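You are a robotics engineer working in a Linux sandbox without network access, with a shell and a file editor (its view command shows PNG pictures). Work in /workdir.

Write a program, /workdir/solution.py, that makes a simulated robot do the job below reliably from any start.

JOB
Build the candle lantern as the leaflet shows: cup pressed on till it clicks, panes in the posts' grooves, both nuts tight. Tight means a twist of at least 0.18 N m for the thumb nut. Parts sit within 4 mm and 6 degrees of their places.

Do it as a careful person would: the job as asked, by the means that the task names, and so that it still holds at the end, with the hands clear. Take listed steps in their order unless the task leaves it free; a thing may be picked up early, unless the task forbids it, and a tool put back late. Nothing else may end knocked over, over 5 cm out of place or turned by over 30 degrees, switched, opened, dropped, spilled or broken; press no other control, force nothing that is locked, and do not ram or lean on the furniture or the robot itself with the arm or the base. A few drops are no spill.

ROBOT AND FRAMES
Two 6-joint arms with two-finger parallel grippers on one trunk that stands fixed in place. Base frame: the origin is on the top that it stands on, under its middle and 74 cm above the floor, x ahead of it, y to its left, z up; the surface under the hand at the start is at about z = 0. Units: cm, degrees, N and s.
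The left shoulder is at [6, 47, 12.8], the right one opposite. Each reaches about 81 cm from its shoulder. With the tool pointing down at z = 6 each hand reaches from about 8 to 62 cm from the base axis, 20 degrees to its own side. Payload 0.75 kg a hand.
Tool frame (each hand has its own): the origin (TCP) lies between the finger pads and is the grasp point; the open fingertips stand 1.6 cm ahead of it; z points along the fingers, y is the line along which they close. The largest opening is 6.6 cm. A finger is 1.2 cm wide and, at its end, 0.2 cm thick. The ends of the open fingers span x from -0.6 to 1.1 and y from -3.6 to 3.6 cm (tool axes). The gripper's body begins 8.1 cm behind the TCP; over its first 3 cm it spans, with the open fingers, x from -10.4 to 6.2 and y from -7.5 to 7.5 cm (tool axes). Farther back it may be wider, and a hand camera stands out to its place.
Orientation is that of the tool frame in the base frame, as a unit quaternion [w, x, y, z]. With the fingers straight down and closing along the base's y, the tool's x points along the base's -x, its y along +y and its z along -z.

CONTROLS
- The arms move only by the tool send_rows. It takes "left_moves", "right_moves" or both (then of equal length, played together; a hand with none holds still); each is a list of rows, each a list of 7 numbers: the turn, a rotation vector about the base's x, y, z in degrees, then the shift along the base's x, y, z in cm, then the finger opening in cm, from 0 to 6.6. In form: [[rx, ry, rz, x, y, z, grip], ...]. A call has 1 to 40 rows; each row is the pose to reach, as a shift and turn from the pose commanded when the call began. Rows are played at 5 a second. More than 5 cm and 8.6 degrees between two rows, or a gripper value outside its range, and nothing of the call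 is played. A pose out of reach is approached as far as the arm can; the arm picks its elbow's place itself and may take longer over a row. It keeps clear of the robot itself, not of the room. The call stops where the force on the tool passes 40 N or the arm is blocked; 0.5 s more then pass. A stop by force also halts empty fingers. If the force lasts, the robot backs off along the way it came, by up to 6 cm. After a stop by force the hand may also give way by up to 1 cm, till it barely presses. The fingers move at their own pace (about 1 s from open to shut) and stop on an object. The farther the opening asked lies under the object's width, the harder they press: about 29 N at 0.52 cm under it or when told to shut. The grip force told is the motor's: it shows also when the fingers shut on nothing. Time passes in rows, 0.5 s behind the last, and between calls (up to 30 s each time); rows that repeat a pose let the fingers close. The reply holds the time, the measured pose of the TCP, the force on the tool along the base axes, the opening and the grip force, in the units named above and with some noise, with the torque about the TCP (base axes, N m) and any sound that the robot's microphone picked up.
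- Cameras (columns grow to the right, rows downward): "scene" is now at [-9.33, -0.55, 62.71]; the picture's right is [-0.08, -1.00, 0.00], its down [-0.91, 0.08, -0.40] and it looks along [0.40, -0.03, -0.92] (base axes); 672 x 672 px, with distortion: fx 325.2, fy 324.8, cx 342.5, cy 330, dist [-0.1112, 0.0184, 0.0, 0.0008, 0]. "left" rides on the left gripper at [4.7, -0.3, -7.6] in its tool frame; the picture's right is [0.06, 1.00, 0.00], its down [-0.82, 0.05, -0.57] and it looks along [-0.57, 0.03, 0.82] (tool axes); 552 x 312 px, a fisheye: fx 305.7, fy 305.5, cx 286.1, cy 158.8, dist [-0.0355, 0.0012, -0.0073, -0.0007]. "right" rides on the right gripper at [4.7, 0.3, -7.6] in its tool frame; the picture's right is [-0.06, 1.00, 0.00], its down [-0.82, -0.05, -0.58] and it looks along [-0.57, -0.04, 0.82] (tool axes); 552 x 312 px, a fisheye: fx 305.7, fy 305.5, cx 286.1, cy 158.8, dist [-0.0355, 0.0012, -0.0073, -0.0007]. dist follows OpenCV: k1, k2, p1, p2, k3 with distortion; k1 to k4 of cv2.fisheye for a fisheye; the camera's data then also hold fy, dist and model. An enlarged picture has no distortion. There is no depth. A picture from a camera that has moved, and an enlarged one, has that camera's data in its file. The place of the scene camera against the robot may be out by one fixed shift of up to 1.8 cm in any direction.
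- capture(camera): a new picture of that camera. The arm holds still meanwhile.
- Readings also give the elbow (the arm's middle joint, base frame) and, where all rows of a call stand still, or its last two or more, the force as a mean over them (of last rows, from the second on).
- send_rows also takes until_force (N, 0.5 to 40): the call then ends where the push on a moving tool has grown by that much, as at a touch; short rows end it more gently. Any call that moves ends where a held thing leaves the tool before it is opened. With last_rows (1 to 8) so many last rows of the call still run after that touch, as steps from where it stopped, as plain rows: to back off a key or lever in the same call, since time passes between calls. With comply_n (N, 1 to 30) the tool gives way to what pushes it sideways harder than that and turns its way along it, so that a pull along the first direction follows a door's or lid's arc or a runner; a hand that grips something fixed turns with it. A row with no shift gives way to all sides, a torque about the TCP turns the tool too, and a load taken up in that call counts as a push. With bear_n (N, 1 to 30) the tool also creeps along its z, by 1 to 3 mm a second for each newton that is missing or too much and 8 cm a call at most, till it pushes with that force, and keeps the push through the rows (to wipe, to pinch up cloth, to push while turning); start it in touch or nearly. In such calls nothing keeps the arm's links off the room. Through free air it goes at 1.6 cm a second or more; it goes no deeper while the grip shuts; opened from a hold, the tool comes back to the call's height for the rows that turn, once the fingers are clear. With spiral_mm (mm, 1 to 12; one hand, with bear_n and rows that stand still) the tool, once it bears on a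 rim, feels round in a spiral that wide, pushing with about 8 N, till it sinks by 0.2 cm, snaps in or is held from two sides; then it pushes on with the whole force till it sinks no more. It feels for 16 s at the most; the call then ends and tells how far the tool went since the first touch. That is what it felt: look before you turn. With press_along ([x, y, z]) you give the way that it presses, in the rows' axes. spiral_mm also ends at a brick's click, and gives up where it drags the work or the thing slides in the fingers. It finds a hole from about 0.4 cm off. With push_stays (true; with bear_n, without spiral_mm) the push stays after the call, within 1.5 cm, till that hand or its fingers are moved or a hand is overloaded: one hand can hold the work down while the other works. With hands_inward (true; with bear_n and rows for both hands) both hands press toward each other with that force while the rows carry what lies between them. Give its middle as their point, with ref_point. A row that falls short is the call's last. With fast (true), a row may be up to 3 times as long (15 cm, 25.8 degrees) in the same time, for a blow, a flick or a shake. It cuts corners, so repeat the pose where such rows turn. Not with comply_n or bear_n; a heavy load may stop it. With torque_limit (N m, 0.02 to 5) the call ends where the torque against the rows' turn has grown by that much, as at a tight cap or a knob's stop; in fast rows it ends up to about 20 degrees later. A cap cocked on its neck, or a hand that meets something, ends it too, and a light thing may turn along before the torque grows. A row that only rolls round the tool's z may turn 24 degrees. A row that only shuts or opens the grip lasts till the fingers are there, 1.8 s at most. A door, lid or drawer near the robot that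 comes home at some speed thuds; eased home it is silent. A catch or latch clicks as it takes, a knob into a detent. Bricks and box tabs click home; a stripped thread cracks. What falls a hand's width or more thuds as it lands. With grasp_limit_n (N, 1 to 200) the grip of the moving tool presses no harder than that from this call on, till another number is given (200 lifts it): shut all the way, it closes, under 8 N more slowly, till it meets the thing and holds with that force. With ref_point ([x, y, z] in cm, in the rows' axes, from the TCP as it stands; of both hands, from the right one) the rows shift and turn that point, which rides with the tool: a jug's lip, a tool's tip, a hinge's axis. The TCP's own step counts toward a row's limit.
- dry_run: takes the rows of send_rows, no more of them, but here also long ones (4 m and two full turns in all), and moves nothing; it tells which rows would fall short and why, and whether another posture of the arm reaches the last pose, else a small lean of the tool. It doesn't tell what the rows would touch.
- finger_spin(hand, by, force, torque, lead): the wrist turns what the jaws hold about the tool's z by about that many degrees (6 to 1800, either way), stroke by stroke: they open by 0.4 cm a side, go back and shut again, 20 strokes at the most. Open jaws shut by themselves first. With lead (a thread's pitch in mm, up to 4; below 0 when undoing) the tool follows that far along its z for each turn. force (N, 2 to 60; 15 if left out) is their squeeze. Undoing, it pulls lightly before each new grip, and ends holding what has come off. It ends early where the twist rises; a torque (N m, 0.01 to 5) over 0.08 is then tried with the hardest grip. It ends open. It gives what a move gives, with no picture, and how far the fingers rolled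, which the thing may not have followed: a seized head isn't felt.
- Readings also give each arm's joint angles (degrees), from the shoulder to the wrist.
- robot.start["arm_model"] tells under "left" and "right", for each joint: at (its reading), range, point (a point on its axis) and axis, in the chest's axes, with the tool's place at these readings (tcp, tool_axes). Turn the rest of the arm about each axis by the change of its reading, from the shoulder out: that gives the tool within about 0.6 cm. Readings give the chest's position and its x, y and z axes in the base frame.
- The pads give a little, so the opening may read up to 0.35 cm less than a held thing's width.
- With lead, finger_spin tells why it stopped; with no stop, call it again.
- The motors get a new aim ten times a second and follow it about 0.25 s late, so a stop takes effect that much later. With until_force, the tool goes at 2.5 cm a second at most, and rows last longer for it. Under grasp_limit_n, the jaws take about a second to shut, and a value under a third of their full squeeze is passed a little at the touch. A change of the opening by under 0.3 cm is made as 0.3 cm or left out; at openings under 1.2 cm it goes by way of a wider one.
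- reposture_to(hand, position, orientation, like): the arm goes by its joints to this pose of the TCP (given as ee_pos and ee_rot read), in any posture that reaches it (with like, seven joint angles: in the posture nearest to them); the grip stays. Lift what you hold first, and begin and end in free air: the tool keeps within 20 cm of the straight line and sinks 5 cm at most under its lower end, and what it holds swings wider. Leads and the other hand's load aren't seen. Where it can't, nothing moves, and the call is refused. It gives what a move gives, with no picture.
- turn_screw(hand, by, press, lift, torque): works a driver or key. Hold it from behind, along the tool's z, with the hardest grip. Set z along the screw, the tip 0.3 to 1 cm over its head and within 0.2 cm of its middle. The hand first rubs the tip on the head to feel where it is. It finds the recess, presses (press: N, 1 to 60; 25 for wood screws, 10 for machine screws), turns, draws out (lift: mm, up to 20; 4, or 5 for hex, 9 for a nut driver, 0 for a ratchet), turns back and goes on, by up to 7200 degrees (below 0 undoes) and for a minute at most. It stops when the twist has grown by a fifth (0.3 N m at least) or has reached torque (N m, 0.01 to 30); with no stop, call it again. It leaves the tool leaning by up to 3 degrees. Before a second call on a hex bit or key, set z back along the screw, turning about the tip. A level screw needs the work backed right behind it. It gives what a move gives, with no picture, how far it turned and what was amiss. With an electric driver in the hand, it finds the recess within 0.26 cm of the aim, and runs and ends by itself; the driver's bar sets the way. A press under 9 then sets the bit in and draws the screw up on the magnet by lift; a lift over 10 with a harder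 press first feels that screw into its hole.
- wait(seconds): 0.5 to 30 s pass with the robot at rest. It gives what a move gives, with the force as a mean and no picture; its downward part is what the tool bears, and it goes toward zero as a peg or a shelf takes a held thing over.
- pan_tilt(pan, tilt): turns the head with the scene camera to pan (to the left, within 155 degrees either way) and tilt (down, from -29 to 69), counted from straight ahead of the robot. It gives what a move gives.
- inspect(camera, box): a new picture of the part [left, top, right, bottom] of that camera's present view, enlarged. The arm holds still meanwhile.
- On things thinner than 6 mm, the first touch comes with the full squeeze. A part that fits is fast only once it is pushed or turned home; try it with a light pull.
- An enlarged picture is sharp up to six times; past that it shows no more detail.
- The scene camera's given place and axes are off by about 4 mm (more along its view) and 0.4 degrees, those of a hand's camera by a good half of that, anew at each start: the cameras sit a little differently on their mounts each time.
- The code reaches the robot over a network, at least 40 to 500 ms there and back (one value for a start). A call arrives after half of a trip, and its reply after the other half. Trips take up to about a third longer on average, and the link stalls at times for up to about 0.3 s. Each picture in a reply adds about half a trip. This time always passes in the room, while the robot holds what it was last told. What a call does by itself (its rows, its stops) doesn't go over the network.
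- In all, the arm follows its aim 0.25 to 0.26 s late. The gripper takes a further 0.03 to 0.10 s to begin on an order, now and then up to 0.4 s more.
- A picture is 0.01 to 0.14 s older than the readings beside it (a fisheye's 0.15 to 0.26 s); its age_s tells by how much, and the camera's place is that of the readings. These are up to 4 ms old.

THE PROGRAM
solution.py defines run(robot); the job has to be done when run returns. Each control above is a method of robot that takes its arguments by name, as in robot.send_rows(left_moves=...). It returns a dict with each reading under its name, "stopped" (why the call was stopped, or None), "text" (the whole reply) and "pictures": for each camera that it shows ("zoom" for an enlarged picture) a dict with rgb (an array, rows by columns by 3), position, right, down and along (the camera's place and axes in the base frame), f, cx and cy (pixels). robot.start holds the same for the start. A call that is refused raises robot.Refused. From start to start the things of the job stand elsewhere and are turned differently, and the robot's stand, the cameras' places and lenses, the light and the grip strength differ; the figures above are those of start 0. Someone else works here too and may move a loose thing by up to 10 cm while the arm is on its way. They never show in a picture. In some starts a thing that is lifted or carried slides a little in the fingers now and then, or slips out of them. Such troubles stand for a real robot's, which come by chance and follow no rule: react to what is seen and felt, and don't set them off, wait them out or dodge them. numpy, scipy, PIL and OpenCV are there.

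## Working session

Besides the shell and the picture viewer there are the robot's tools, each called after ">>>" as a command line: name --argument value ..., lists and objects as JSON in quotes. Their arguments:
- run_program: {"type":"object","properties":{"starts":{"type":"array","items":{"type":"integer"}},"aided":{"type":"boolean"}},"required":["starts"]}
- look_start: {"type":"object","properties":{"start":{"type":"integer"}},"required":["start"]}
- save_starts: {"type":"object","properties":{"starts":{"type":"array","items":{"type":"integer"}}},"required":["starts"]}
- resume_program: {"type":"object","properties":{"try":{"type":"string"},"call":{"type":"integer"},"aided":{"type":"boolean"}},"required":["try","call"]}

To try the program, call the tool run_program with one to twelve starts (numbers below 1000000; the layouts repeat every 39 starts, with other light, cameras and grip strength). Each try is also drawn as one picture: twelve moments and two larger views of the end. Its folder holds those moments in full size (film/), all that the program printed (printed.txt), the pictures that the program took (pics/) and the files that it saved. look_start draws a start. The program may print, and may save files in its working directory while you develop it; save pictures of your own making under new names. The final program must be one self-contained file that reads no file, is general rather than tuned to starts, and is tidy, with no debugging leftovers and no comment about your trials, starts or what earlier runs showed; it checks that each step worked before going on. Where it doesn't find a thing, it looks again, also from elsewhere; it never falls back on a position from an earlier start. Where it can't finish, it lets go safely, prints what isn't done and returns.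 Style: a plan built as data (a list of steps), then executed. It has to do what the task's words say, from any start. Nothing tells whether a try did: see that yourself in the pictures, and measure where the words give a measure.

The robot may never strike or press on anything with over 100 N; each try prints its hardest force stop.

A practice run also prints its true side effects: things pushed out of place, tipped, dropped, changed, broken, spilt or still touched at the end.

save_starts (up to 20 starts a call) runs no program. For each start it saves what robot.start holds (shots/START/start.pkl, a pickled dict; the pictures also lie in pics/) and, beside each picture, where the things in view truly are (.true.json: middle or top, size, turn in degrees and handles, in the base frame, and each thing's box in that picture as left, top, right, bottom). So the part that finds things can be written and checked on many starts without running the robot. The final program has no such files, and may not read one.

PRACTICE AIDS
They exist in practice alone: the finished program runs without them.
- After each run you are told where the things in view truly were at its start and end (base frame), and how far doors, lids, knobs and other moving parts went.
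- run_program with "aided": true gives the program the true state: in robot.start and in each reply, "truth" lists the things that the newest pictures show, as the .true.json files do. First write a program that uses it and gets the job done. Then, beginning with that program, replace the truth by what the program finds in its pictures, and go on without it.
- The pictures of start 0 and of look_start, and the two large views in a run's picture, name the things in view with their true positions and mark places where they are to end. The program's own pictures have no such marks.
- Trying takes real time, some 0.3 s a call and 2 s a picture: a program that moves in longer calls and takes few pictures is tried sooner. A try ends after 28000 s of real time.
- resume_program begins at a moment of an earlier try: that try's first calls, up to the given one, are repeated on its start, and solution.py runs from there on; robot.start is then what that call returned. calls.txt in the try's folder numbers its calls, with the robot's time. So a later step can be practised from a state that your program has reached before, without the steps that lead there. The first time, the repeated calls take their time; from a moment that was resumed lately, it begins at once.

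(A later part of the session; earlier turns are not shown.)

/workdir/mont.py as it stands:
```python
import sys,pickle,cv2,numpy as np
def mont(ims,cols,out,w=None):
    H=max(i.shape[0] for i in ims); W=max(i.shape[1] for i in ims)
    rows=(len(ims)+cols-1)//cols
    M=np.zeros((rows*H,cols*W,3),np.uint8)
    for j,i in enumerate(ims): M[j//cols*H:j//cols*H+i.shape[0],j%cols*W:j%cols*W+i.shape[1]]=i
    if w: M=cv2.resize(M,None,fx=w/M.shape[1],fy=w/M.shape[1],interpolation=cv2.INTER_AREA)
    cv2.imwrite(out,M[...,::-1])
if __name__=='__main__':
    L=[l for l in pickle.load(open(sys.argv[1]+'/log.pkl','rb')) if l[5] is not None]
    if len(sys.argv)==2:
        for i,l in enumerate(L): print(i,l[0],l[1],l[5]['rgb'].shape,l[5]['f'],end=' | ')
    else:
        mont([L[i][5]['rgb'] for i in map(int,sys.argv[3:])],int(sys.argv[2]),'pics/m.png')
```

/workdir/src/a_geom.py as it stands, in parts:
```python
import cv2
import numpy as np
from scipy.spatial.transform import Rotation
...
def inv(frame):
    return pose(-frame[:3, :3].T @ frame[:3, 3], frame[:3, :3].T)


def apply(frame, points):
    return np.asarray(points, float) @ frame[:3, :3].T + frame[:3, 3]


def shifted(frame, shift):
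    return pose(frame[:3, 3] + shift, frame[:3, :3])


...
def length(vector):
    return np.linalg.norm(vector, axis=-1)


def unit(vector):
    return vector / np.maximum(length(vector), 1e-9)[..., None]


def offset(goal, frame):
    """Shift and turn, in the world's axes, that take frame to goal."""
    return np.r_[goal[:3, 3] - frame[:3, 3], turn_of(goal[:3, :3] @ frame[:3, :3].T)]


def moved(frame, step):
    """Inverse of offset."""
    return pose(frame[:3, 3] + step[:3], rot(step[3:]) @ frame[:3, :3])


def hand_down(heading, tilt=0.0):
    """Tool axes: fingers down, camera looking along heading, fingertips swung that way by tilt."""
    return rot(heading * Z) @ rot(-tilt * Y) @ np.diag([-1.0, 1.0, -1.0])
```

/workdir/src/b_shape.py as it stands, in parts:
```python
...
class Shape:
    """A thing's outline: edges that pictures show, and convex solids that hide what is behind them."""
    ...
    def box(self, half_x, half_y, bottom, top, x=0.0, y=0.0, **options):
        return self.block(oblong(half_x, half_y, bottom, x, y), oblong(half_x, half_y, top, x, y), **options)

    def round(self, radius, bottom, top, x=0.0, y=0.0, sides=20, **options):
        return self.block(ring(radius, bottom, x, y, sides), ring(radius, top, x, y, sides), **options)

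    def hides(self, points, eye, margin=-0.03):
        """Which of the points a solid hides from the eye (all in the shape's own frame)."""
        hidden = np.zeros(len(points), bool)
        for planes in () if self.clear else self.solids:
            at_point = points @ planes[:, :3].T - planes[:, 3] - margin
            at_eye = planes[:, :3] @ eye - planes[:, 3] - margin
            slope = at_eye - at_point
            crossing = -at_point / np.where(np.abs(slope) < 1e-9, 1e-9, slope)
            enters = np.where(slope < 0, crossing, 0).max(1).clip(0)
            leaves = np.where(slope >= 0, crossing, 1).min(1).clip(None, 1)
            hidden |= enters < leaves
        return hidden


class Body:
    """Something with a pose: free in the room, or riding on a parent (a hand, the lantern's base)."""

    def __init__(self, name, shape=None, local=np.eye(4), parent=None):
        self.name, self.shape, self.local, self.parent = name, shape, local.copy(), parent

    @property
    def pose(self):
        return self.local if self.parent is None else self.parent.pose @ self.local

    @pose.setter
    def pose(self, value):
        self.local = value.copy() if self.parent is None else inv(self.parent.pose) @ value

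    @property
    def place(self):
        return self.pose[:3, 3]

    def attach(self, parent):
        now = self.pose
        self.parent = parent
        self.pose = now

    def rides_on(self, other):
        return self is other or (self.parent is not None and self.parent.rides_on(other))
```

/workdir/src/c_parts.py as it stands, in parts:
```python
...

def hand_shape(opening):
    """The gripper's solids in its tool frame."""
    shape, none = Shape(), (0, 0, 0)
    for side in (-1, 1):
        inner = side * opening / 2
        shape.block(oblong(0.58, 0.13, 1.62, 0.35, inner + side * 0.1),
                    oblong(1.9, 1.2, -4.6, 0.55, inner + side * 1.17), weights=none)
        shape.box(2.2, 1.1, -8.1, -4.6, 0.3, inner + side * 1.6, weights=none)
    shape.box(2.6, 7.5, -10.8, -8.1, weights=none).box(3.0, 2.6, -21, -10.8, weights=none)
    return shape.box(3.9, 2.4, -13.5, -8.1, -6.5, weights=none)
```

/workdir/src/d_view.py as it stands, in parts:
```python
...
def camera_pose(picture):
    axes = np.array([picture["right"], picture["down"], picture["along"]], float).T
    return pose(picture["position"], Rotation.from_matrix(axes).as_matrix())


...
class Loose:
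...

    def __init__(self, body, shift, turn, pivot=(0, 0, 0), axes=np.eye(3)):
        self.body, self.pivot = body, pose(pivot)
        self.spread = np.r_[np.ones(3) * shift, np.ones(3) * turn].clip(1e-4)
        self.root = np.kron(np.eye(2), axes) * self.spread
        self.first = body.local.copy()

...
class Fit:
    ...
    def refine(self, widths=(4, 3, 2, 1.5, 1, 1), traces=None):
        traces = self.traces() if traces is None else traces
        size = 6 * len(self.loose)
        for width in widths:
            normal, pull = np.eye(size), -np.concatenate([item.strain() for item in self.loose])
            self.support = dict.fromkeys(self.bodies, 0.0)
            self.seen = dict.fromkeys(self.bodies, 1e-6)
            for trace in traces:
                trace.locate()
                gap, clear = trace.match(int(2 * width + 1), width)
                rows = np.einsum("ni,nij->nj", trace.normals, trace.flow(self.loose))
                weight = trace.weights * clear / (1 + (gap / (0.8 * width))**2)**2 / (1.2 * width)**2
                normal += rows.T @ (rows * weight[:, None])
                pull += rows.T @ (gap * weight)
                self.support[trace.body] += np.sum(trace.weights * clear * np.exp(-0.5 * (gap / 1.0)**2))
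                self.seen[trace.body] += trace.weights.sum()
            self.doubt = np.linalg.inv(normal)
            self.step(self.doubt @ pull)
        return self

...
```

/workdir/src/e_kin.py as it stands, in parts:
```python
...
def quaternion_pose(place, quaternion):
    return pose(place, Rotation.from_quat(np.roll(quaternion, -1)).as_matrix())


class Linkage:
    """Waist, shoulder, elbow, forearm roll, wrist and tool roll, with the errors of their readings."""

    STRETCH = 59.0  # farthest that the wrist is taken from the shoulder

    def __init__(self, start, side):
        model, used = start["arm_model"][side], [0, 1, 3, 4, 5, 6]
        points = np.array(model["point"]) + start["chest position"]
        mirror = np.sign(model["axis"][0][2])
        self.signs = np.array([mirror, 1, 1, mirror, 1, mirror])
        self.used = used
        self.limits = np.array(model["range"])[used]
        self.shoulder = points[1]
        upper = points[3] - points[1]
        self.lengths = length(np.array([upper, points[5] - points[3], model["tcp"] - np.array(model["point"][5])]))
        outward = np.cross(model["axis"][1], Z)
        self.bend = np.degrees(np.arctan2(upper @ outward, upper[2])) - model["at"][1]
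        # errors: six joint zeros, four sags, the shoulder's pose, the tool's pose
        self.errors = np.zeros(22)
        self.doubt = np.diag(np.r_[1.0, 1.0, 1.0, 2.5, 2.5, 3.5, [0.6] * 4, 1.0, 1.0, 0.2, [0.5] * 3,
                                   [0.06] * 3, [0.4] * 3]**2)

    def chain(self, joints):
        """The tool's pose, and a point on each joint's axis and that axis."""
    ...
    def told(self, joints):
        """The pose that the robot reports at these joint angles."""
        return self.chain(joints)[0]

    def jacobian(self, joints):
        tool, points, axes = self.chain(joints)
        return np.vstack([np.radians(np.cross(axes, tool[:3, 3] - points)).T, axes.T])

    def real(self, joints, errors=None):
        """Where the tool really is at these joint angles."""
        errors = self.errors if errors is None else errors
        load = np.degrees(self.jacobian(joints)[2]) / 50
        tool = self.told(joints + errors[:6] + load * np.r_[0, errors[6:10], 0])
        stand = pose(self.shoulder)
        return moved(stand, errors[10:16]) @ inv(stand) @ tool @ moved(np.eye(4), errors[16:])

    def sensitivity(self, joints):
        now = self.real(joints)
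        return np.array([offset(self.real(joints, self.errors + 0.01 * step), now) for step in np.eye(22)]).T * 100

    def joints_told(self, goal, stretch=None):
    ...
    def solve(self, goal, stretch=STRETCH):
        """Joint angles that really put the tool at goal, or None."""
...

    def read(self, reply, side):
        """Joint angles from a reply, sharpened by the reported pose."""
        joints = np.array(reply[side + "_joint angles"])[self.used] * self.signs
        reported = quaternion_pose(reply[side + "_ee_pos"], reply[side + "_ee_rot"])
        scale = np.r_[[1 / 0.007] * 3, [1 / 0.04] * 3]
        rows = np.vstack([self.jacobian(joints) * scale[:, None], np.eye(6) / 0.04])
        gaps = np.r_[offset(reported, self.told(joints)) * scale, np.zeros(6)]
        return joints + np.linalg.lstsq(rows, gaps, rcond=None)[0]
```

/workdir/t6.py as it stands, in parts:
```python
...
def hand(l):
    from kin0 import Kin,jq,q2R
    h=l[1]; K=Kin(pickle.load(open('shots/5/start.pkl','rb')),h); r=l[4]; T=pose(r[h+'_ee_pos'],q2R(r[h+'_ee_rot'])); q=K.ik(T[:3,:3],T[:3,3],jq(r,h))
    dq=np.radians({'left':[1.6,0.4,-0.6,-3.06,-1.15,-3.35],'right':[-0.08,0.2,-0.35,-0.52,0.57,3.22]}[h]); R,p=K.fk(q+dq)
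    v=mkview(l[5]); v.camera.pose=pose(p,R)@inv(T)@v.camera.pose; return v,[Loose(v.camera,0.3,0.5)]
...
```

View /workdir/pics/m.png

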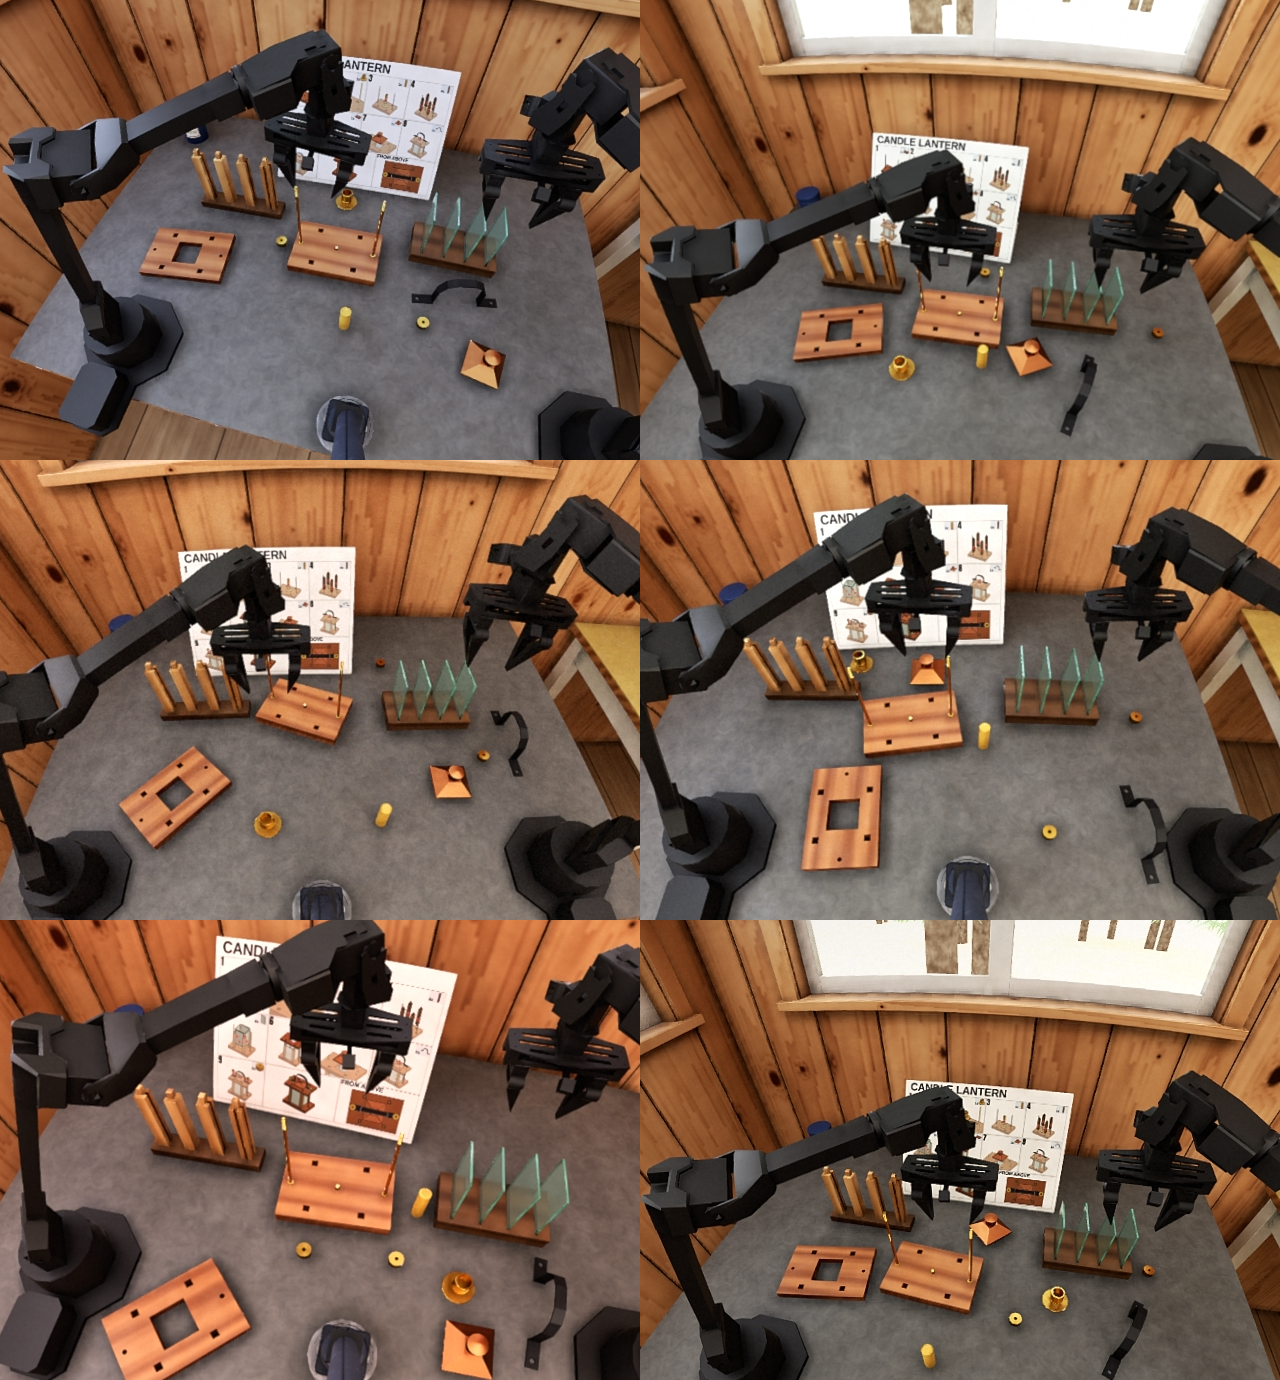

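```bash
cd /workdir; python - <<'E'
import re
s=open('src/b_shape.py').read()
s=s.replace('''        return hidden


class Body:''','''        return hidden

    @cached_property
    def cloud(self):
        """Points along the edges of its solids."""
        points = []
        for corners in self.corners:
            low, high = np.split(corners, 2)
            for start, end in zip(np.r_[low, high, low], np.r_[np.roll(low, 1, 0), np.roll(high, 1, 0), high]):
                points.append(np.linspace(start, end, int(length(end - start) / 0.9) + 1, endpoint=False))
        return np.vstack(points)

    @cached_property
    def bounds(self):
        """The middle and the half sides of the box around it."""
        low, high = self.cloud.min(0), self.cloud.max(0)
        return (low + high) / 2, (high - low) / 2

    @cached_property
    def planes(self):
        return np.vstack(self.solids), np.cumsum([0] + [len(solid) for solid in self.solids[:-1]])

    def distance(self, points):
        """How near the nearest of the points (in its own frame) comes, up to FAR."""
        middle, half = self.bounds
        points = points[np.all(np.abs(points - middle) < half + FAR, 1)]
        if not len(points):
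            return FAR
        planes, starts = self.planes
        return min(FAR, np.maximum.reduceat(points @ planes[:, :3].T - planes[:, 3], starts, 1).min())


FAR = 3.0


def gap(shape, frame, other, other_frame):
    """The distance between two shapes, up to FAR; below zero where they overlap."""
    between = inv(other_frame) @ frame
    (middle, half), (other_middle, other_half) = shape.bounds, other.bounds
    if np.any(np.abs(apply(between, middle) - other_middle) > other_half + np.abs(between[:3, :3]) @ half + FAR):
        return FAR
    return min(other.distance(apply(between, shape.cloud)), shape.distance(apply(inv(between), other.cloud)))


class Body:''')
open('src/b_shape.py','w').write(s)
s=open('src/a_geom.py').read()
s=s.replace("import cv2\n","from functools import cache, cached_property\n\nimport cv2\n",1)
open('src/a_geom.py','w').write(s)
s=open('src/c_parts.py').read()
s=s.replace("def hand_shape(opening):","@cache\ndef hand_shape(opening):")
s+='''

def limb_shape(half, span):
    return Shape().box(half, half, -half, span + half, weights=(0, 0, 0))
'''
open('src/c_parts.py','w').write(s)
s=open('src/d_view.py').read()
s=s.replace('''    def __init__(self, body, shift, turn, pivot=(0, 0, 0), axes=np.eye(3)):
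        self.body, self.pivot = body, pose(pivot)
        self.spread = np.r_[np.ones(3) * shift, np.ones(3) * turn].clip(1e-4)
        self.root = np.kron(np.eye(2), axes) * self.spread
''','''    def __init__(self, body, shift=0.0, turn=0.0, pivot=(0, 0, 0), axes=np.eye(3), doubt=None):
        self.body, self.pivot = body, pose(pivot)
        spread = np.r_[np.ones(3) * shift, np.ones(3) * turn].clip(1e-4)
        self.root = np.kron(np.eye(2), axes) * spread if doubt is None else np.linalg.cholesky(doubt)
''')
s=s.replace("gap, clear = trace.match","miss, clear = trace.match").replace("(gap / (0.8","(miss / (0.8").replace("(gap * weight)","(miss * weight)").replace("(gap / 1.0)**2","miss**2")
open('src/d_view.py','w').write(s)
s=open('src/e_kin.py').read()
s=s.replace('''    STRETCH = 59.0  # farthest that the wrist is taken from the shoulder
''','''    STRETCH = 59.0  # farthest that the wrist is taken from the shoulder
    DRIFT = np.r_[[0.06] * 3, [0.15] * 3]  # what the model of the errors leaves unexplained
''')
s=s.replace('''the shoulder's pose, the tool's pose
        self.errors = np.zeros(22)''','''the shoulder's pose, the tool's pose, the drift
        self.errors = np.zeros(28)''')
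s=s.replace("[0.06] * 3, [0.4] * 3]**2)","[0.06] * 3, [0.4] * 3, self.DRIFT]**2)\n        self.last_look = None")
s=s.replace("return moved(stand, errors[10:16]) @ inv(stand) @ tool @ moved(np.eye(4), errors[16:])",
"return moved(moved(stand, errors[10:16]) @ inv(stand) @ tool @ moved(np.eye(4), errors[16:22]), errors[22:])")
s=s.replace("for step in np.eye(22)]).T * 100\n",'''for step in np.eye(28)]).T * 100

    def expect(self, joints):
        """Get ready for a look from these joint angles; gives the covariance of the tool's pose."""
        travel = 99.0 if self.last_look is None else length(joints - self.last_look)
        keep = np.r_[np.ones(22), np.full(6, 0.9 * np.exp(-travel / 15))]
        self.errors *= keep
        self.doubt = self.doubt * np.outer(keep, keep) + np.diag(np.r_[np.zeros(22), self.DRIFT**2] * (1 - keep**2))
        self.last_look = joints
        rows = self.sensitivity(joints)
        return rows @ self.doubt @ rows.T

    def learn(self, joints, seen, doubt):
        """Take in the tool's pose, and its covariance, as a look has corrected them."""
        rows = self.sensitivity(joints)
        before = rows @ self.doubt @ rows.T
        gain = self.doubt @ rows.T @ np.linalg.inv(before)
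        self.doubt = self.doubt - gain @ (before - doubt) @ gain.T
        for _ in range(2):
            self.errors = self.errors + gain @ offset(seen, self.real(joints))
''')
s=s[:s.index("    def read(self, reply, side):")]+'''    def sharpen(self, joints, reported):
        """Joint angles near the given ones that agree with a reported pose."""
        scale = np.r_[[1 / 0.007] * 3, [1 / 0.04] * 3]
        rows = np.vstack([self.jacobian(joints) * scale[:, None], np.eye(6) / 0.1])
        gaps = np.r_[offset(reported, self.told(joints)) * scale, np.zeros(6)]
        return joints + np.linalg.lstsq(rows, gaps, rcond=None)[0]

    def read(self, reply, side):
        joints = np.array(reply[side + "_joint angles"])[self.used] * self.signs
        return self.sharpen(joints, quaternion_pose(reply[side + "_ee_pos"], reply[side + "_ee_rot"]))
'''
open('src/e_kin.py','w').write(s)
E
cat > src/f_arm.py <<'E'


# ---------------------------------------------------------------- moving the arms

WIDE = 6.6  # the largest opening


class Trouble(Exception):
    """A step did not go as it should; it may be tried again."""


class Arm:
    """One arm: where it is, what it was told, and what it holds."""

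    PLAY = np.array([0.15, 0.55, 0.35, 0.15, 0.2, 0.1])  # how far a joint's aim must lead it against friction

    def __init__(self, start, side):
        self.side, self.linkage = side, Linkage(start, side)
        self.hand = Body(side + " hand")
        self.limbs = [Body(side + " limb", limb_shape(3.2, span)) for span in self.linkage.lengths[:2]]
        self.note(start)
        self.mount = inv(self.linkage.told(self.joints)) @ camera_pose(start["pictures"][side])
        self.camera = Body(side + " camera", None, self.mount, self.hand)
        self.aim, self.way = self.joints, np.zeros(6)
        self.opening, self.held = WIDE, None

    def note(self, reply):
        self.width = reply[self.side + "_grip_width"]
        self.force = np.array(reply[self.side + "_ft_force"])
        self.hand.shape = hand_shape(round(self.width, 1))
        self.stand(self.linkage.read(reply, self.side))

    def stand(self, joints):
        self.joints = joints
        self.hand.pose = self.linkage.real(joints)
        for limb, frame in zip(self.limbs, self.linkage.limb_poses(joints)):
            limb.pose = frame

    def rows(self, path):
        """Rows that lead the joints along a path, with the aims taken across the play where a joint turns back."""
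        origin, at, rows = self.linkage.told(self.aim), self.joints, []
        for joints in path:
            way = (self.way + (joints - at) / 0.06).clip(-1, 1)
            self.aim = self.aim + joints - at + (way - self.way) * self.PLAY
            at, self.way = joints, way
            rows.append([*np.roll(offset(self.linkage.told(self.aim), origin), 3).tolist(), self.opening])
        return rows

    def line(self, goal, start=None):
        """Joint angles along the straight way to goal, or None where a part of it is out of reach."""
        start = self.hand.pose if start is None else start
        step = offset(goal, start)
        count = int(max(length(step[:3]) / 1.5, length(step[3:]) / 5)) + 1
        path = [self.linkage.solve(moved(start, step * k / count), self.linkage.STRETCH + 0.5)
                for k in range(1, count + 1)]
        return None if any(joints is None for joints in path) else path


class Rig:
    """The robot's controls, with both arms kept track of."""

    def __init__(self, robot):
        self.robot = robot
        self.left, self.right = self.arms = [Arm(robot.start, side) for side in ("left", "right")]
        self.heard = ""

    def note(self, reply):
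        for arm in self.arms:
            arm.note(reply)
        self.reply = reply
        return reply

    def drive(self, paths, stride=3.0, rest=0, **options):
        """Lead arms together along their paths ({arm: joint angles}), at about stride cm a row."""
        dense = {arm: [arm.joints] for arm in paths}
        for goals in zip(*paths.values()):
            count = max(arm.linkage.rows_for(dense[arm][-1], goal, stride) for arm, goal in zip(paths, goals))
            for arm, goal in zip(paths, goals):
                dense[arm] += list(np.linspace(dense[arm][-1], goal, count + 1)[1:])
        total = len(dense[arm])
        for first in range(1, total, 24):
            hold = rest if first + 24 >= total else 0
            moves = {arm.side + "_moves": arm.rows(path[first:first + 24]) for arm, path in dense.items()}
            reply = self.note(self.robot.send_rows(**{key: rows + rows[-1:] * hold for key, rows in moves.items()},
                                                   **options))
            if reply["stopped"] or "out of reach" in reply["text"]:
                for arm in paths:
                    arm.aim, arm.way = arm.joints, np.zeros(6)
            if reply["stopped"]:
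                return reply["stopped"]
        return None

    def grip(self, arms, opening, **options):
        for arm in arms:
            arm.opening = opening
        self.drive({arm: [arm.joints] for arm in arms}, rest=1, **options)
E
python - <<'E'
s=open('/workdir/src/e_kin.py').read()
s=s.replace('''    def jacobian(self, joints):''','''    def limb_poses(self, joints):
        """Poses of the upper arm and the forearm, with z along them."""
        _, points, axes = self.chain(joints)
        ways = unit(np.diff(points[1:4], axis=0))
        return [pose(point, np.c_[np.cross(axes[1], way), axes[1], way]) for point, way in zip(points[1:3], ways)]

    def rows_for(self, start, end, stride):
        """How many rows the way between two postures takes."""
        steps = [self.jacobian(joints) @ (end - start) for joints in (start, (start + end) / 2, end)]
        return int(max(max(length(step[:3]), length(step[3:]) / 2) for step in steps) / stride) + 1

    def jacobian(self, joints):''')
open('/workdir/src/e_kin.py','w').write(s)
E
cat > solution.py <<'E'
import sys; sys.path.insert(0,'/workdir')
from dev import *
def run(robot):
    rig=Rig(robot); rng=np.random.default_rng(0)
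    def settle(arm,goal,boost,n=8):
        errs=[]; g=arm.linkage.solve(goal); tip=pose((0,0,10))
        for k in range(n):
            e=offset(goal@tip,arm.hand.pose@tip); errs.append(e[:3])
            if length(e[:2])<0.03 and abs(e[2])<0.08: break
            before=arm.joints; want=g-before
            if k: arm.aim=arm.aim  # noqa
            rig.drive({arm:[g+(boost*np.sign(want)*arm.PLAY*stuck if k else 0)]})
            stuck=(np.abs(want)>0.05)&((arm.joints-before)*np.sign(want)<0.3*np.abs(want))&(np.sign(g-arm.joints)==np.sign(want))
        return np.array(errs)
    for arm,places in((rig.right,[(18,-6,25,30),(20,-8,18,120),(38,-25,22,0)]),(rig.left,[(22,12,22,-30)])):
        for x,y,z,h in places:
            g=pose((x,y,z),hand_down(h))
            rig.drive({arm:[arm.linkage.solve(g)]})
            for boost in(0,0.5):
                for k in range(3):
                    g2=shifted(g,np.r_[rng.normal(0,0.3,2),0]); E=settle(arm,g2,boost)
                    print(arm.side[0],x,boost,'xy',length(E[:,:2]),'z',E[-1,2].round(2))
                    out=[]
                    for d in(0.4,0.8,1.2):
                        g3=shifted(g2,-d*Z); rig.drive({arm:arm.line(g3)}); out.append(offset(arm.hand.pose@pose((0,0,10)),g3@pose((0,0,10)))[:3])
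                    print('      down',*out)
        rig.drive({arm:[np.array([0,-20,80,0,120,0.])]})
    r=robot.inspect(camera='right',box=[100,0,450,60]); r=robot.inspect(camera='right',box=[100,250,450,312]); robot.capture(camera='right'); robot.capture(camera='scene')
    print(rig.reply['text'])
E
```

```text
(no output)
```

>>> run_program --starts '[5]'

```text
start 5: the program ran to its end; ended at 210 s after 249 calls; force stops 0; side effects: none; picture: runs/008_start5/film.png
truly, at the start (base frame, cm): lantern base middle [31.1, -0.7, 9.5], turned -163.0 degrees; beeswax candle middle [14.0, -1.1, 3.5], turned 154.0 degrees; corner post middle [42.5, 30.4, 8.5], turned -90.0 degrees; glass pane middle [40.5, -24.4, 7.0], turned 0.0 degrees; corner post middle [42.5, 24.8, 8.5], turned 0.0 degrees; glass pane middle [40.5, -29.4, 7.0], turned 0.0 degrees; corner post middle [42.5, 19.2, 8.5], turned -90.0 degrees; glass pane middle [40.5, -34.6, 7.0], turned 0.0 degrees; corner post middle [42.5, 13.6, 8.5], turned 180.0 degrees; glass pane middle [40.5, -39.4, 7.0], turned 0.0 degrees; top frame middle [13.7, 26.9, 0.8], turned -157.0 degrees; copper hood middle [24.9, -26.6, 2.8], turned 123.0 degrees; strap handle middle [29.8, -45.3, 3.8], turned -92.0 degrees; candle cup middle [12.7, -19.2, 1.7], turned 74.0 degrees; thumb nut middle [24.4, -13.4, 0.8], turned 17.0 degrees; thumb nut middle [43.1, -49.9, 0.8], turned 27.0 degrees
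truly, at the end (base frame, cm): lantern base middle [31.1, -0.7, 9.5], turned -163.0 degrees; beeswax candle middle [14.0, -1.1, 3.5], turned 154.0 degrees; corner post middle [42.5, 30.4, 8.5], turned -90.0 degrees; glass pane middle [40.5, -24.4, 7.0], turned 0.0 degrees; corner post middle [42.5, 24.8, 8.5], turned 0.0 degrees; glass pane middle [40.5, -29.4, 7.0], turned 0.0 degrees; corner post middle [42.5, 19.2, 8.5], turned -90.0 degrees; glass pane middle [40.5, -34.6, 7.0], turned 0.0 degrees; corner post middle [42.5, 13.6, 8.5], turned 180.0 degrees; glass pane middle [40.5, -39.4, 7.0], turned 0.0 degrees; top frame middle [13.7, 26.9, 0.8], turned -157.0 degrees; copper hood middle [24.9, -26.6, 2.8], turned 123.0 degrees; strap handle middle [29.8, -45.3, 3.8], turned -92.0 degrees; candle cup middle [12.7, -19.2, 1.7], turned 74.0 degrees; thumb nut middle [24.4, -13.4, 0.8], turned 17.0 degrees; thumb nut middle [43.1, -49.9, 0.8], turned 27.0 degrees
      down [-0.02  0.03  0.02] [-0.04  0.07 -0.15] [ 0.03 -0.03  0.01]
r 20 0.5 xy [0.33 0.07 0.05 0.04 0.06 0.09 0.05 0.14] z -0.04
      down [-0.21  0.06  0.21] [ 0.07 -0.07 -0.06] [ 0.16 -0.03  0.01]
r 38 0 xy [0.19 0.17 0.03 0.16 0.08 0.07 0.02] z 0.01
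      down [-0.03 -0.02 -0.06] [ 0.08  0.03 -0.07] [-0.02 -0.06  0.04]
r 38 0 xy [0.53 0.13 0.08 0.07 0.07 0.02 0.07 0.06] z -0.07
      down [-0.05 -0.01 -0.11] [ 0.1   0.02 -0.02] [-0.05 -0.02  0.13]
r 38 0 xy [0.39 0.12 0.03 0.18 0.03] z 0.08
      down [-0.13  0.01  0.03] [ 0.09  0.04 -0.1 ] [ 0.08 -0.03  0.14]
r 38 0.5 xy [0.27 0.19 0.1  0.13 0.14 0.19 0.14 0.15] z 0.05
      down [-0.02 -0.03 -0.29] [-0.04 -0.07  0.  ] [ 0.04 -0.03  0.22]
r 38 0.5 xy [0.33 0.13 0.08 0.09 0.12 0.02 0.09 0.06] z 0.19
      down [0.07 0.03 0.03] [0.01 0.06 0.22] [ 0.09 -0.   -0.07]
r 38 0.5 xy [0.06 0.13 0.09 0.04 0.04 0.1  0.03 0.15] z -0.0
      down [0.1  0.17 0.04] [ 0.06 -0.11 -0.03] [-0.07  0.04  0.19]
l 22 0 xy [0.32 0.13 0.06 0.04 0.27 0.13 0.1  0.13] z -0.02
      down [ 0.07 -0.1   0.22] [ 0.08 -0.08  0.06] [ 0.07  0.02 -0.15]
l 22 0 xy [0.59 0.16 0.12 0.08 0.16 0.17 0.07 0.09] z 0.05
      down [ 0.06 -0.    0.2 ] [-0.07 -0.02 -0.03] [ 0.11  0.01 -0.06]
l 22 0 xy [0.72 0.16 0.09 0.17 0.28 0.13 0.08 0.12] z 0.01
      down [ 0.03 -0.01  0.02] [0.04 0.07 0.03] [-0.05 -0.01  0.16]
l 22 0.5 xy [0.86 0.24 0.13 0.09 0.09 0.08 0.16 0.14] z -0.1
      down [-0.04 -0.02  0.05] [-0.09 -0.08 -0.02] [0.18 0.15 0.06]
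l 22 0.5 xy [0.7  0.18 0.11 0.26 0.02 0.22 0.15 0.09] z -0.08
      down [-0.03 -0.13  0.17] [0.22 0.01 0.06] [-0.05  0.09 -0.27]
l 22 0.5 xy [0.73 0.15 0.11 0.23 0.25 0.14 0.18 0.17] z 0.06
      down [ 0.05 -0.13  0.28] [ 0.   -0.01 -0.05] [-0.02  0.   -0.07]
t: 210.1
left_ee_pos: [27.37, 46.88, 38.2]
left_ee_rot: [0.006, 0.003, 1.0, -0.004]
left_ft_force: [0.3, -0.6, -5.7]
left_moment: [0.08, -0.16, 0.05]
left_grip_width: 6.6
left_grip_force: 0.0
left_joint angles: [-0.2, -20.2, 0.0, 79.8, 0.5, 119.7, -0.3]
left_elbow: [1.31, 47.0, 43.0]
right_ee_pos: [27.06, -46.96, 38.72]
right_ee_rot: [0.013, -0.004, 1.0, 0.004]
right_ft_force: [1.1, -0.1, 1.1]
right_moment: [0.04, 0.0, 0.0]
right_grip_width: 6.6
right_grip_force: 0.1
right_joint angles: [-0.3, -20.6, 0.0, 79.1, 0.5, 120.2, -0.5]
right_elbow: [0.99, -47.0, 43.0]
left joints allow a turn about the tool's z of: [170.0, -170.0]
chest position: [0.0, 0.02, 12.8]
chest axes: [[1.0, 0.0, 0.0], [0.0, 1.0, 0.0], [0.0, 0.0, 1.0]]
head pan, tilt: [-6.3, 64.3]
```

```bash
cd /workdir; cat > t9.py <<'E'
from dev import *
L=pickle.load(open('runs/007_start5/log.pkl','rb'))
st=pickle.load(open('shots/5/start.pkl','rb'))
K={s:Linkage(st,s) for s in('left','right')}
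for side,tag,t,c,q,f,m in L[:37]+L[100:118]:
    o=offset(K[side].told(q),K[side].told(c))
    print(side[0],tag.ljust(4),'%6.1f'%t,o[:3],o[3:],np.array(m))
E
python t9.py; head -30 runs/008_start5/printed.txt; ls runs/008_start5/pics; python - <<'E'
import cv2,glob
from mont import mont
fs=sorted(glob.glob('/workdir/runs/008_start5/pics/*.png'))[3:]
mont([cv2.imread(f)[...,::-1] for f in fs],2,'/workdir/pics/m.png',1100)
E
```

```text
r big     4.6 [-0.08 -0.46 -0.23] [-0.24  0.29 -0.26] [-0.31  0.    0.01]
r hold    5.3 [-0.08 -0.44 -0.23] [-0.2   0.24 -0.25] [-0.31  0.    0.  ]
r hold    6.1 [-0.08 -0.43 -0.22] [-0.18  0.24 -0.25] [-0.31  0.   -0.02]
r hold    6.9 [-0.07 -0.42 -0.21] [-0.14  0.23 -0.26] [-0.29  0.02  0.01]
r hold    7.6 [-0.07 -0.41 -0.21] [-0.09  0.26 -0.31] [-0.26 -0.01 -0.03]
r hold    8.4 [ 0.03 -0.3  -0.24] [-0.15  0.03 -0.32] [0.05 0.12 0.07]
r hold   13.0 [ 0.01 -0.25 -0.22] [-0.07  0.01 -0.22] [0.03 0.01 0.  ]
r tri    13.8 [ 0.08 -0.31 -0.13] [ 0.18 -0.36 -0.26] [ 0.   -0.11  0.02]
r tri    14.5 [ 0.11 -0.28 -0.14] [ 0.01 -0.21 -0.4 ] [ 0.24 -0.19 -0.02]
r tri    15.4 [ 0.07 -0.25 -0.21] [-0.14 -0.03 -0.05] [ 0.28 -0.21 -0.06]
r tri    16.2 [ 0.13 -0.24 -0.15] [ 0.09 -0.41 -0.  ] [ 0.24 -0.15  0.01]
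r tri    17.0 [ 0.12 -0.2  -0.17] [-0.01 -0.25 -0.17] [ 0.29 -0.16 -0.03]
r tri    17.7 [ 0.13 -0.14 -0.21] [-0.05 -0.09 -0.27] [ 0.26 -0.16 -0.03]
r hold   19.3 [ 0.11 -0.09 -0.19] [-0.05 -0.08 -0.25] [ 0.21 -0.14 -0.03]
r hold   20.9 [ 0.1  -0.07 -0.17] [-0.01 -0.11 -0.24] [ 0.26 -0.15 -0.04]
r tri    21.7 [-0.12  0.01 -0.21] [-0.32  0.07 -0.17] [-0.02  0.08  0.02]
r tri    22.4 [-0.2   0.18 -0.29] [-0.28  0.29 -0.17] [-0.29  0.16  0.02]
r tri    23.3 [-0.24  0.26 -0.56] [-0.53  0.49 -0.07] [-0.26  0.18  0.02]
r tri    24.1 [-0.18  0.28 -0.64] [-0.91  0.26 -0.02] [-0.16  0.15  0.  ]
r tri    24.9 [-0.23  0.35 -0.85] [-1.12  0.53  0.07] [-0.29  0.17 -0.01]
r tri    25.6 [-0.11  0.32 -0.81] [-0.9   0.31  0.09] [-0.26  0.21  0.  ]
r tri    26.4 [-0.1   0.34 -0.9 ] [-1.14  0.64  0.13] [-0.06  0.1  -0.03]
r tri    27.1 [-0.14  0.37 -0.83] [-0.79  0.43  0.15] [-0.27  0.19  0.01]
r tri    27.9 [-0.06  0.33 -0.78] [-0.85  0.45  0.04] [-0.25  0.19  0.03]
r tri    28.7 [-0.2   0.3  -0.88] [-1.14  0.75 -0.16] [-0.25  0.16 -0.02]
r hold   30.2 [-0.19  0.29 -0.87] [-1.15  0.75 -0.17] [-0.27  0.17 -0.02]
r hold   31.8 [-0.19  0.26 -0.86] [-1.13  0.74 -0.17] [-0.24  0.17  0.01]
r tri    32.6 [ 0.11  0.13 -0.78] [-0.89  0.35 -0.22] [-0.28  0.21  0.02]
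r tri    33.3 [ 0.19  0.02 -0.64] [-0.71  0.09 -0.29] [ 0.28 -0.2  -0.01]
r tri    34.1 [ 0.22 -0.03 -0.57] [-0.47 -0.07 -0.15] [-0.08 -0.08 -0.05]
r tri    34.9 [ 0.16 -0.12 -0.17] [-0.12  0.08 -0.19] [ 0.1  -0.14  0.  ]
r tri    35.6 [ 0.12 -0.13 -0.11] [ 0.08 -0.29 -0.26] [-0.28 -0.04  0.01]
r tri    36.4 [ 0.1  -0.14 -0.18] [-0.11 -0.19 -0.28] [ 0.27 -0.18  0.02]
r hold   38.0 [ 0.09 -0.13 -0.17] [-0.06 -0.16 -0.28] [ 0.23 -0.11  0.  ]
r hold   39.6 [ 0.08 -0.12 -0.16] [-0.06 -0.16 -0.27] [ 0.23 -0.11  0.  ]
r ramp   42.3 [-0.09  0.3  -0.78] [-0.93  0.7   0.15] [-0.26  0.18  0.01]
r hold   43.9 [-0.    0.29 -0.81] [-0.87  0.41  0.05] [-0.27  0.17  0.  ]
l tri   123.4 [ 0.35 -0.19 -1.  ] [1.34 0.08 0.05] [ 0.12 -0.03 -0.05]
l tri   124.2 [ 0.41 -0.18 -0.95] [ 1.49 -0.14  0.13] [0.21 0.   0.  ]
l tri   125.0 [ 0.36 -0.2  -0.93] [ 1.71 -0.34  0.19] [ 0.2  -0.02  0.04]
l hold  126.5 [ 0.34 -0.19 -0.91] [ 1.65 -0.33  0.18] [0.11 0.02 0.  ]
l hold  128.1 [ 0.33 -0.18 -0.89] [ 1.64 -0.38  0.17] [ 0.13 -0.05  0.02]
l tri   128.8 [ 0.08 -0.31 -0.8 ] [ 1.07 -0.27  0.06] [0.21 0.02 0.02]
l tri   129.6 [ 0.02 -0.18 -0.76] [ 1.11 -0.14 -0.05] [-0.24  0.02 -0.01]
l tri   130.4 [-0.   -0.04 -0.62] [ 1.04 -0.15 -0.1 ] [-0.23 -0.02  0.01]
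l tri   131.2 [-0.07 -0.06 -0.55] [ 0.76 -0.2  -0.17] [-0.2   0.01 -0.02]
l tri   131.9 [-0.06 -0.01 -0.43] [ 0.33 -0.07 -0.31] [-0.06  0.08 -0.03]
l tri   132.7 [-0.09  0.04 -0.29] [ 0.25 -0.31  0.02] [-0.24 -0.02 -0.02]
l hold  134.2 [-0.08  0.03 -0.28] [ 0.23 -0.33  0.02] [-0.21 -0.02  0.04]
l hold  135.8 [-0.09  0.06 -0.28] [ 0.57 -0.16 -0.03] [-0.25 -0.03  0.  ]
l ramp  138.4 [ 0.38 -0.19 -1.01] [ 1.56 -0.03  0.23] [ 0.18  0.   -0.02]
l hold  139.9 [ 0.37 -0.18 -1.  ] [ 1.54 -0.03  0.22] [ 0.18 -0.03 -0.02]
l ramp  142.5 [-0.02  0.07 -0.19] [ 0.45 -0.26 -0.15] [-0.22 -0.1  -0.04]
l hold  144.1 [ 0.01  0.07 -0.17] [ 0.51 -0.37 -0.14] [-0.24  0.04 -0.03]
r 18 0 xy [0.24 0.16 0.03 0.15 0.05 0.05 0.03] z -0.02
      down [-0.01  0.04 -0.17] [ 0.04 -0.08  0.07] [-0.    0.02 -0.03]
r 18 0 xy [0.17 0.01] z -0.06
      down [0.07 0.07 0.07] [-0.06 -0.03 -0.26] [-0.05  0.06  0.04]
r 18 0 xy [0.3  0.1  0.07 0.1  0.03 0.14 0.02] z -0.01
      down [-0.01  0.12 -0.06] [ 0.01 -0.07  0.08] [-0.05  0.05  0.06]
r 18 0.5 xy [0.61 0.14 0.08 0.04 0.13 0.21 0.08 0.06] z 0.09
      down [-0.14  0.04 -0.02] [ 0.14  0.   -0.03] [ 0.13 -0.05  0.04]
r 18 0.5 xy [0.96 0.27 0.2  0.11 0.12 0.07 0.12 0.1 ] z -0.13
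      down [0.03 0.07 0.21] [-0.09 -0.01 -0.3 ] [-0.05 -0.03  0.06]
r 18 0.5 xy [0.43 0.08 0.04 0.13 0.21 0.11 0.12 0.12] z -0.37
      down [-0.05  0.06 -0.17] [-0.09 -0.01 -0.31] [ 0.07 -0.08  0.07]
r 20 0 xy [0.51 0.14 0.09 0.08 0.03] z -0.06
      down [-0.06  0.    0.16] [ 0.11 -0.01  0.09] [ 0.1  -0.01  0.  ]
r 20 0 xy [0.27 0.12 0.06 0.12 0.07 0.   0.06 0.03] z 0.29
      down [ 0.07 -0.05  0.01] [ 0.09 -0.07  0.1 ] [-0.13 -0.02  0.04]
r 20 0 xy [0.37 0.07 0.06 0.04 0.15 0.12 0.06 0.07] z -0.1
      down [0.14 0.15 0.08] [ 0.05  0.07 -0.14] [ 0.02 -0.02  0.08]
r 20 0.5 xy [0.5  0.11 0.08 0.13 0.1  0.05 0.03 0.13] z -0.13
      down [ 0.04  0.05 -0.23] [-0.03 -0.03  0.17] [0.03 0.05 0.28]
r 20 0.5 xy [0.2  0.07 0.04 0.04 0.03] z 0.03
      down [-0.02  0.03  0.02] [-0.04  0.07 -0.15] [ 0.03 -0.03  0.01]
r 20 0.5 xy [0.33 0.07 0.05 0.04 0.06 0.09 0.05 0.14] z -0.04
      down [-0.21  0.06  0.21] [ 0.07 -0.07 -0.06] [ 0.16 -0.03  0.01]
r 38 0 xy [0.19 0.17 0.03 0.16 0.08 0.07 0.02] z 0.01
      down [-0.03 -0.02 -0.06] [ 0.08  0.03 -0.07] [-0.02 -0.06  0.04]
r 38 0 xy [0.53 0.13 0.08 0.07 0.07 0.02 0.07 0.06] z -0.07
      down [-0.05 -0.01 -0.11] [ 0.1   0.02 -0.02] [-0.05 -0.02  0.13]
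r 38 0 xy [0.39 0.12 0.03 0.18 0.03] z 0.08
      down [-0.13  0.01  0.03] [ 0.09  0.04 -0.1 ] [ 0.08 -0.03  0.14]
000_left.json
000_left.png
000_right.json
000_right.png
000_scene.json
000_scene.png
277_zoom.json
277_zoom.png
278_zoom.json
278_zoom.png
279_right.json
279_right.png
280_scene.json
280_scene.png
```

View /workdir/pics/m.png

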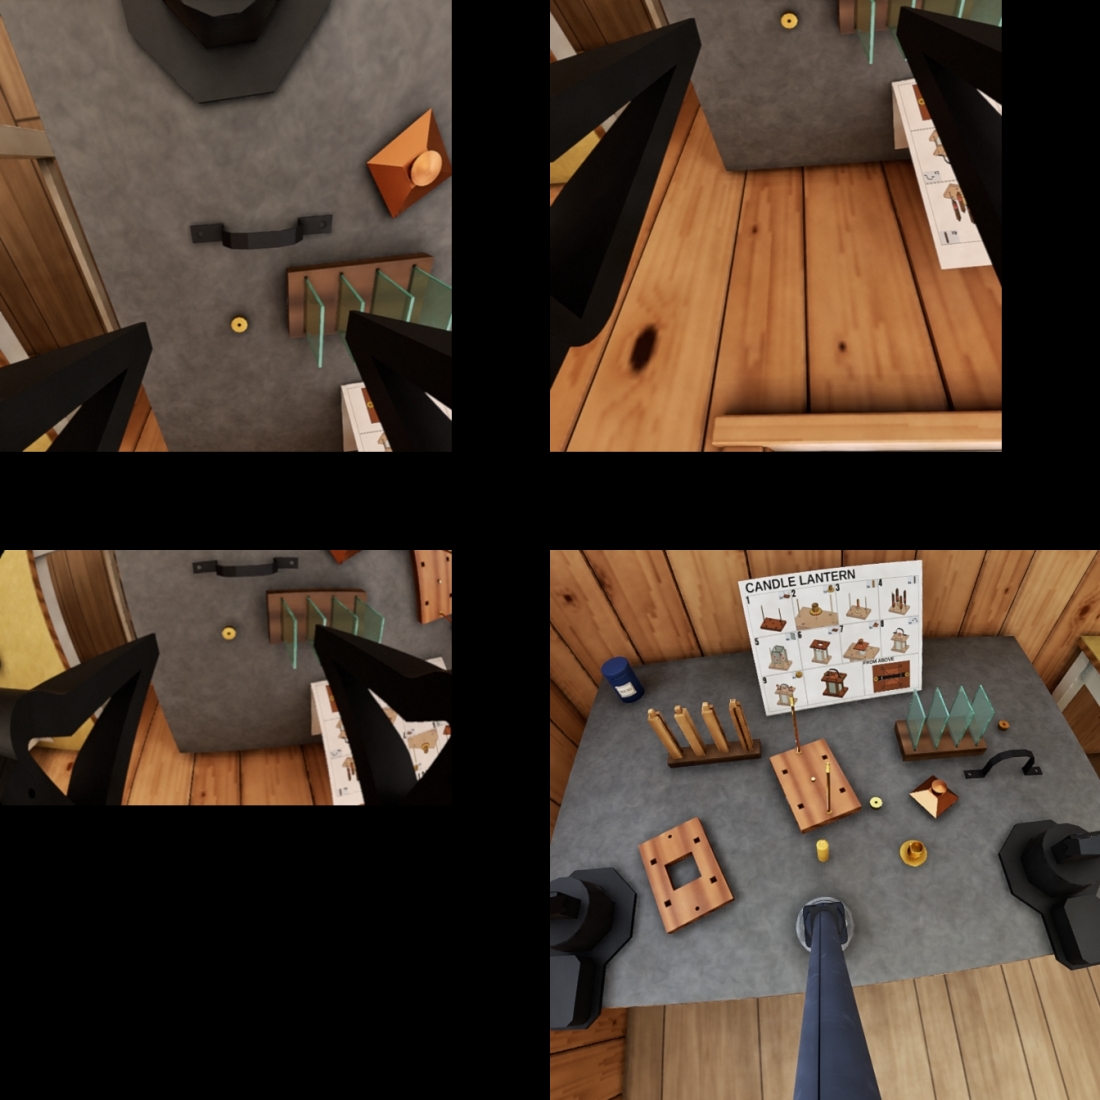

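```bash
cd /workdir; cat > solution.py <<'E'
import sys; sys.path.insert(0,'/workdir')
from dev import *
def run(robot):
    rig=Rig(robot); arm=rig.right; L=[]
    g=pose((18,-6,25),hand_down(30))
    rig.drive({rig.left:[np.array([0,-20,80,0,120,0.])]})
    rig.drive({arm:[arm.linkage.solve(g)]})
    def seq(tag,row,n,k=1):
        for i in range(n):
            r=rig.note(robot.send_rows(right_moves=[[*(np.array(row)*(j+1)/k).tolist(),6.6] for j in range(k)]))
            L.append((tag,row,offset(arm.hand.pose,g),arm.joints,r['right_ft_force'],r['right_moment']))
    seq('z',[0,0,0,0,0,-0.1],30)
    seq('x',[0,0,0,0.04,0,0],30)
    seq('y',[0,0,0,0,0.04,0],30)
    seq('rx',[0.05,0,0,0,0,0],30)
    seq('h',[0,0,0,0,0,0],10)
    seq('Z',[0,0,0,0,0,-0.5],8,3)
    pickle.dump(L,open('log.pkl','wb'))
E
```

```text
(no output)
```

>>> run_program --starts '[5]'

```text
start 5: the program ran to its end; ended at 116 s after 140 calls; force stops 0; side effects: none; picture: runs/009_start5/film.png
truly, at the start (base frame, cm): lantern base middle [31.1, -0.7, 9.5], turned -163.0 degrees; beeswax candle middle [14.0, -1.1, 3.5], turned 154.0 degrees; corner post middle [42.5, 30.4, 8.5], turned -90.0 degrees; glass pane middle [40.5, -24.4, 7.0], turned 0.0 degrees; corner post middle [42.5, 24.8, 8.5], turned 0.0 degrees; glass pane middle [40.5, -29.4, 7.0], turned 0.0 degrees; corner post middle [42.5, 19.2, 8.5], turned -90.0 degrees; glass pane middle [40.5, -34.6, 7.0], turned 0.0 degrees; corner post middle [42.5, 13.6, 8.5], turned 180.0 degrees; glass pane middle [40.5, -39.4, 7.0], turned 0.0 degrees; top frame middle [13.7, 26.9, 0.8], turned -157.0 degrees; copper hood middle [24.9, -26.6, 2.8], turned 123.0 degrees; strap handle middle [29.8, -45.3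, 3.8], turned -92.0 degrees; candle cup middle [12.7, -19.2, 1.7], turned 74.0 degrees; thumb nut middle [24.4, -13.4, 0.8], turned 17.0 degrees; thumb nut middle [43.1, -49.9, 0.8], turned 27.0 degrees
truly, at the end (base frame, cm): lantern base middle [31.1, -0.7, 9.5], turned -163.0 degrees; beeswax candle middle [14.0, -1.1, 3.5], turned 154.0 degrees; corner post middle [42.5, 30.4, 8.5], turned -90.0 degrees; glass pane middle [40.5, -24.4, 7.0], turned 0.0 degrees; corner post middle [42.5, 24.8, 8.5], turned 0.0 degrees; glass pane middle [40.5, -29.4, 7.0], turned 0.0 degrees; corner post middle [42.5, 19.2, 8.5], turned -90.0 degrees; glass pane middle [40.5, -34.6, 7.0], turned 0.0 degrees; corner post middle [42.5, 13.6, 8.5], turned 180.0 degrees; glass pane middle [40.5, -39.4, 7.0], turned 0.0 degrees; top frame middle [13.7, 26.9, 0.8], turned -157.0 degrees; copper hood middle [24.9, -26.6, 2.8], turned 123.0 degrees; strap handle middle [29.8, -45.3, 3.8], turned -92.0 degrees; candle cup middle [12.7, -19.2, 1.7], turned 74.0 degrees; thumb nut middle [24.4, -13.4, 0.8], turned 17.0 degrees; thumb nut middle [43.1, -49.9, 0.8], turned 27.0 degrees
```

```bash
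cd /workdir; python -c "import matplotlib; print(matplotlib.__version__)"; cat > plot.py <<'E'
import numpy as np,cv2
def plot(series,names,out='/workdir/pics/m.png',W=1300,h=110):
    im=np.full((h*len(series),W,3),255,np.uint8)
    for i,(s,n) in enumerate(zip(series,names)):
        s=np.asarray(s,float); lo,hi=s.min(),s.max()+1e-9
        p=np.c_[np.linspace(10,W-10,len(s)),i*h+h-8-(s-lo)/(hi-lo)*(h-16)].astype(np.int32)
        cv2.polylines(im,[p],False,(200,0,0),1,cv2.LINE_AA)
        for q in p: cv2.circle(im,tuple(int(a) for a in q),2,(0,0,200),-1)
        cv2.putText(im,'%s %.2f..%.2f'%(n,lo,hi),(5,i*h+14),0,0.45,(0,0,0)); im[i*h]=180
    cv2.imwrite(out,im)
E
cat > t9.py <<'E'
from dev import *
from plot import plot
L=pickle.load(open('runs/009_start5/log.pkl','rb'))
C=np.cumsum([np.roll(l[1],3) for l in L],0); O=np.array([l[2] for l in L]); E=O-C
plot([*E.T,*np.array([l[4] for l in L]).T],'ex ey ez erx ery erz fx fy fz'.split())
E
python t9.py
```

```text
Traceback (most recent call last):
  File "<string>", line 1, in <module>
    import matplotlib; print(matplotlib.__version__)
    ^^^^^^^^^^^^^^^^^
ModuleNotFoundError: No module named 'matplotlib'
```

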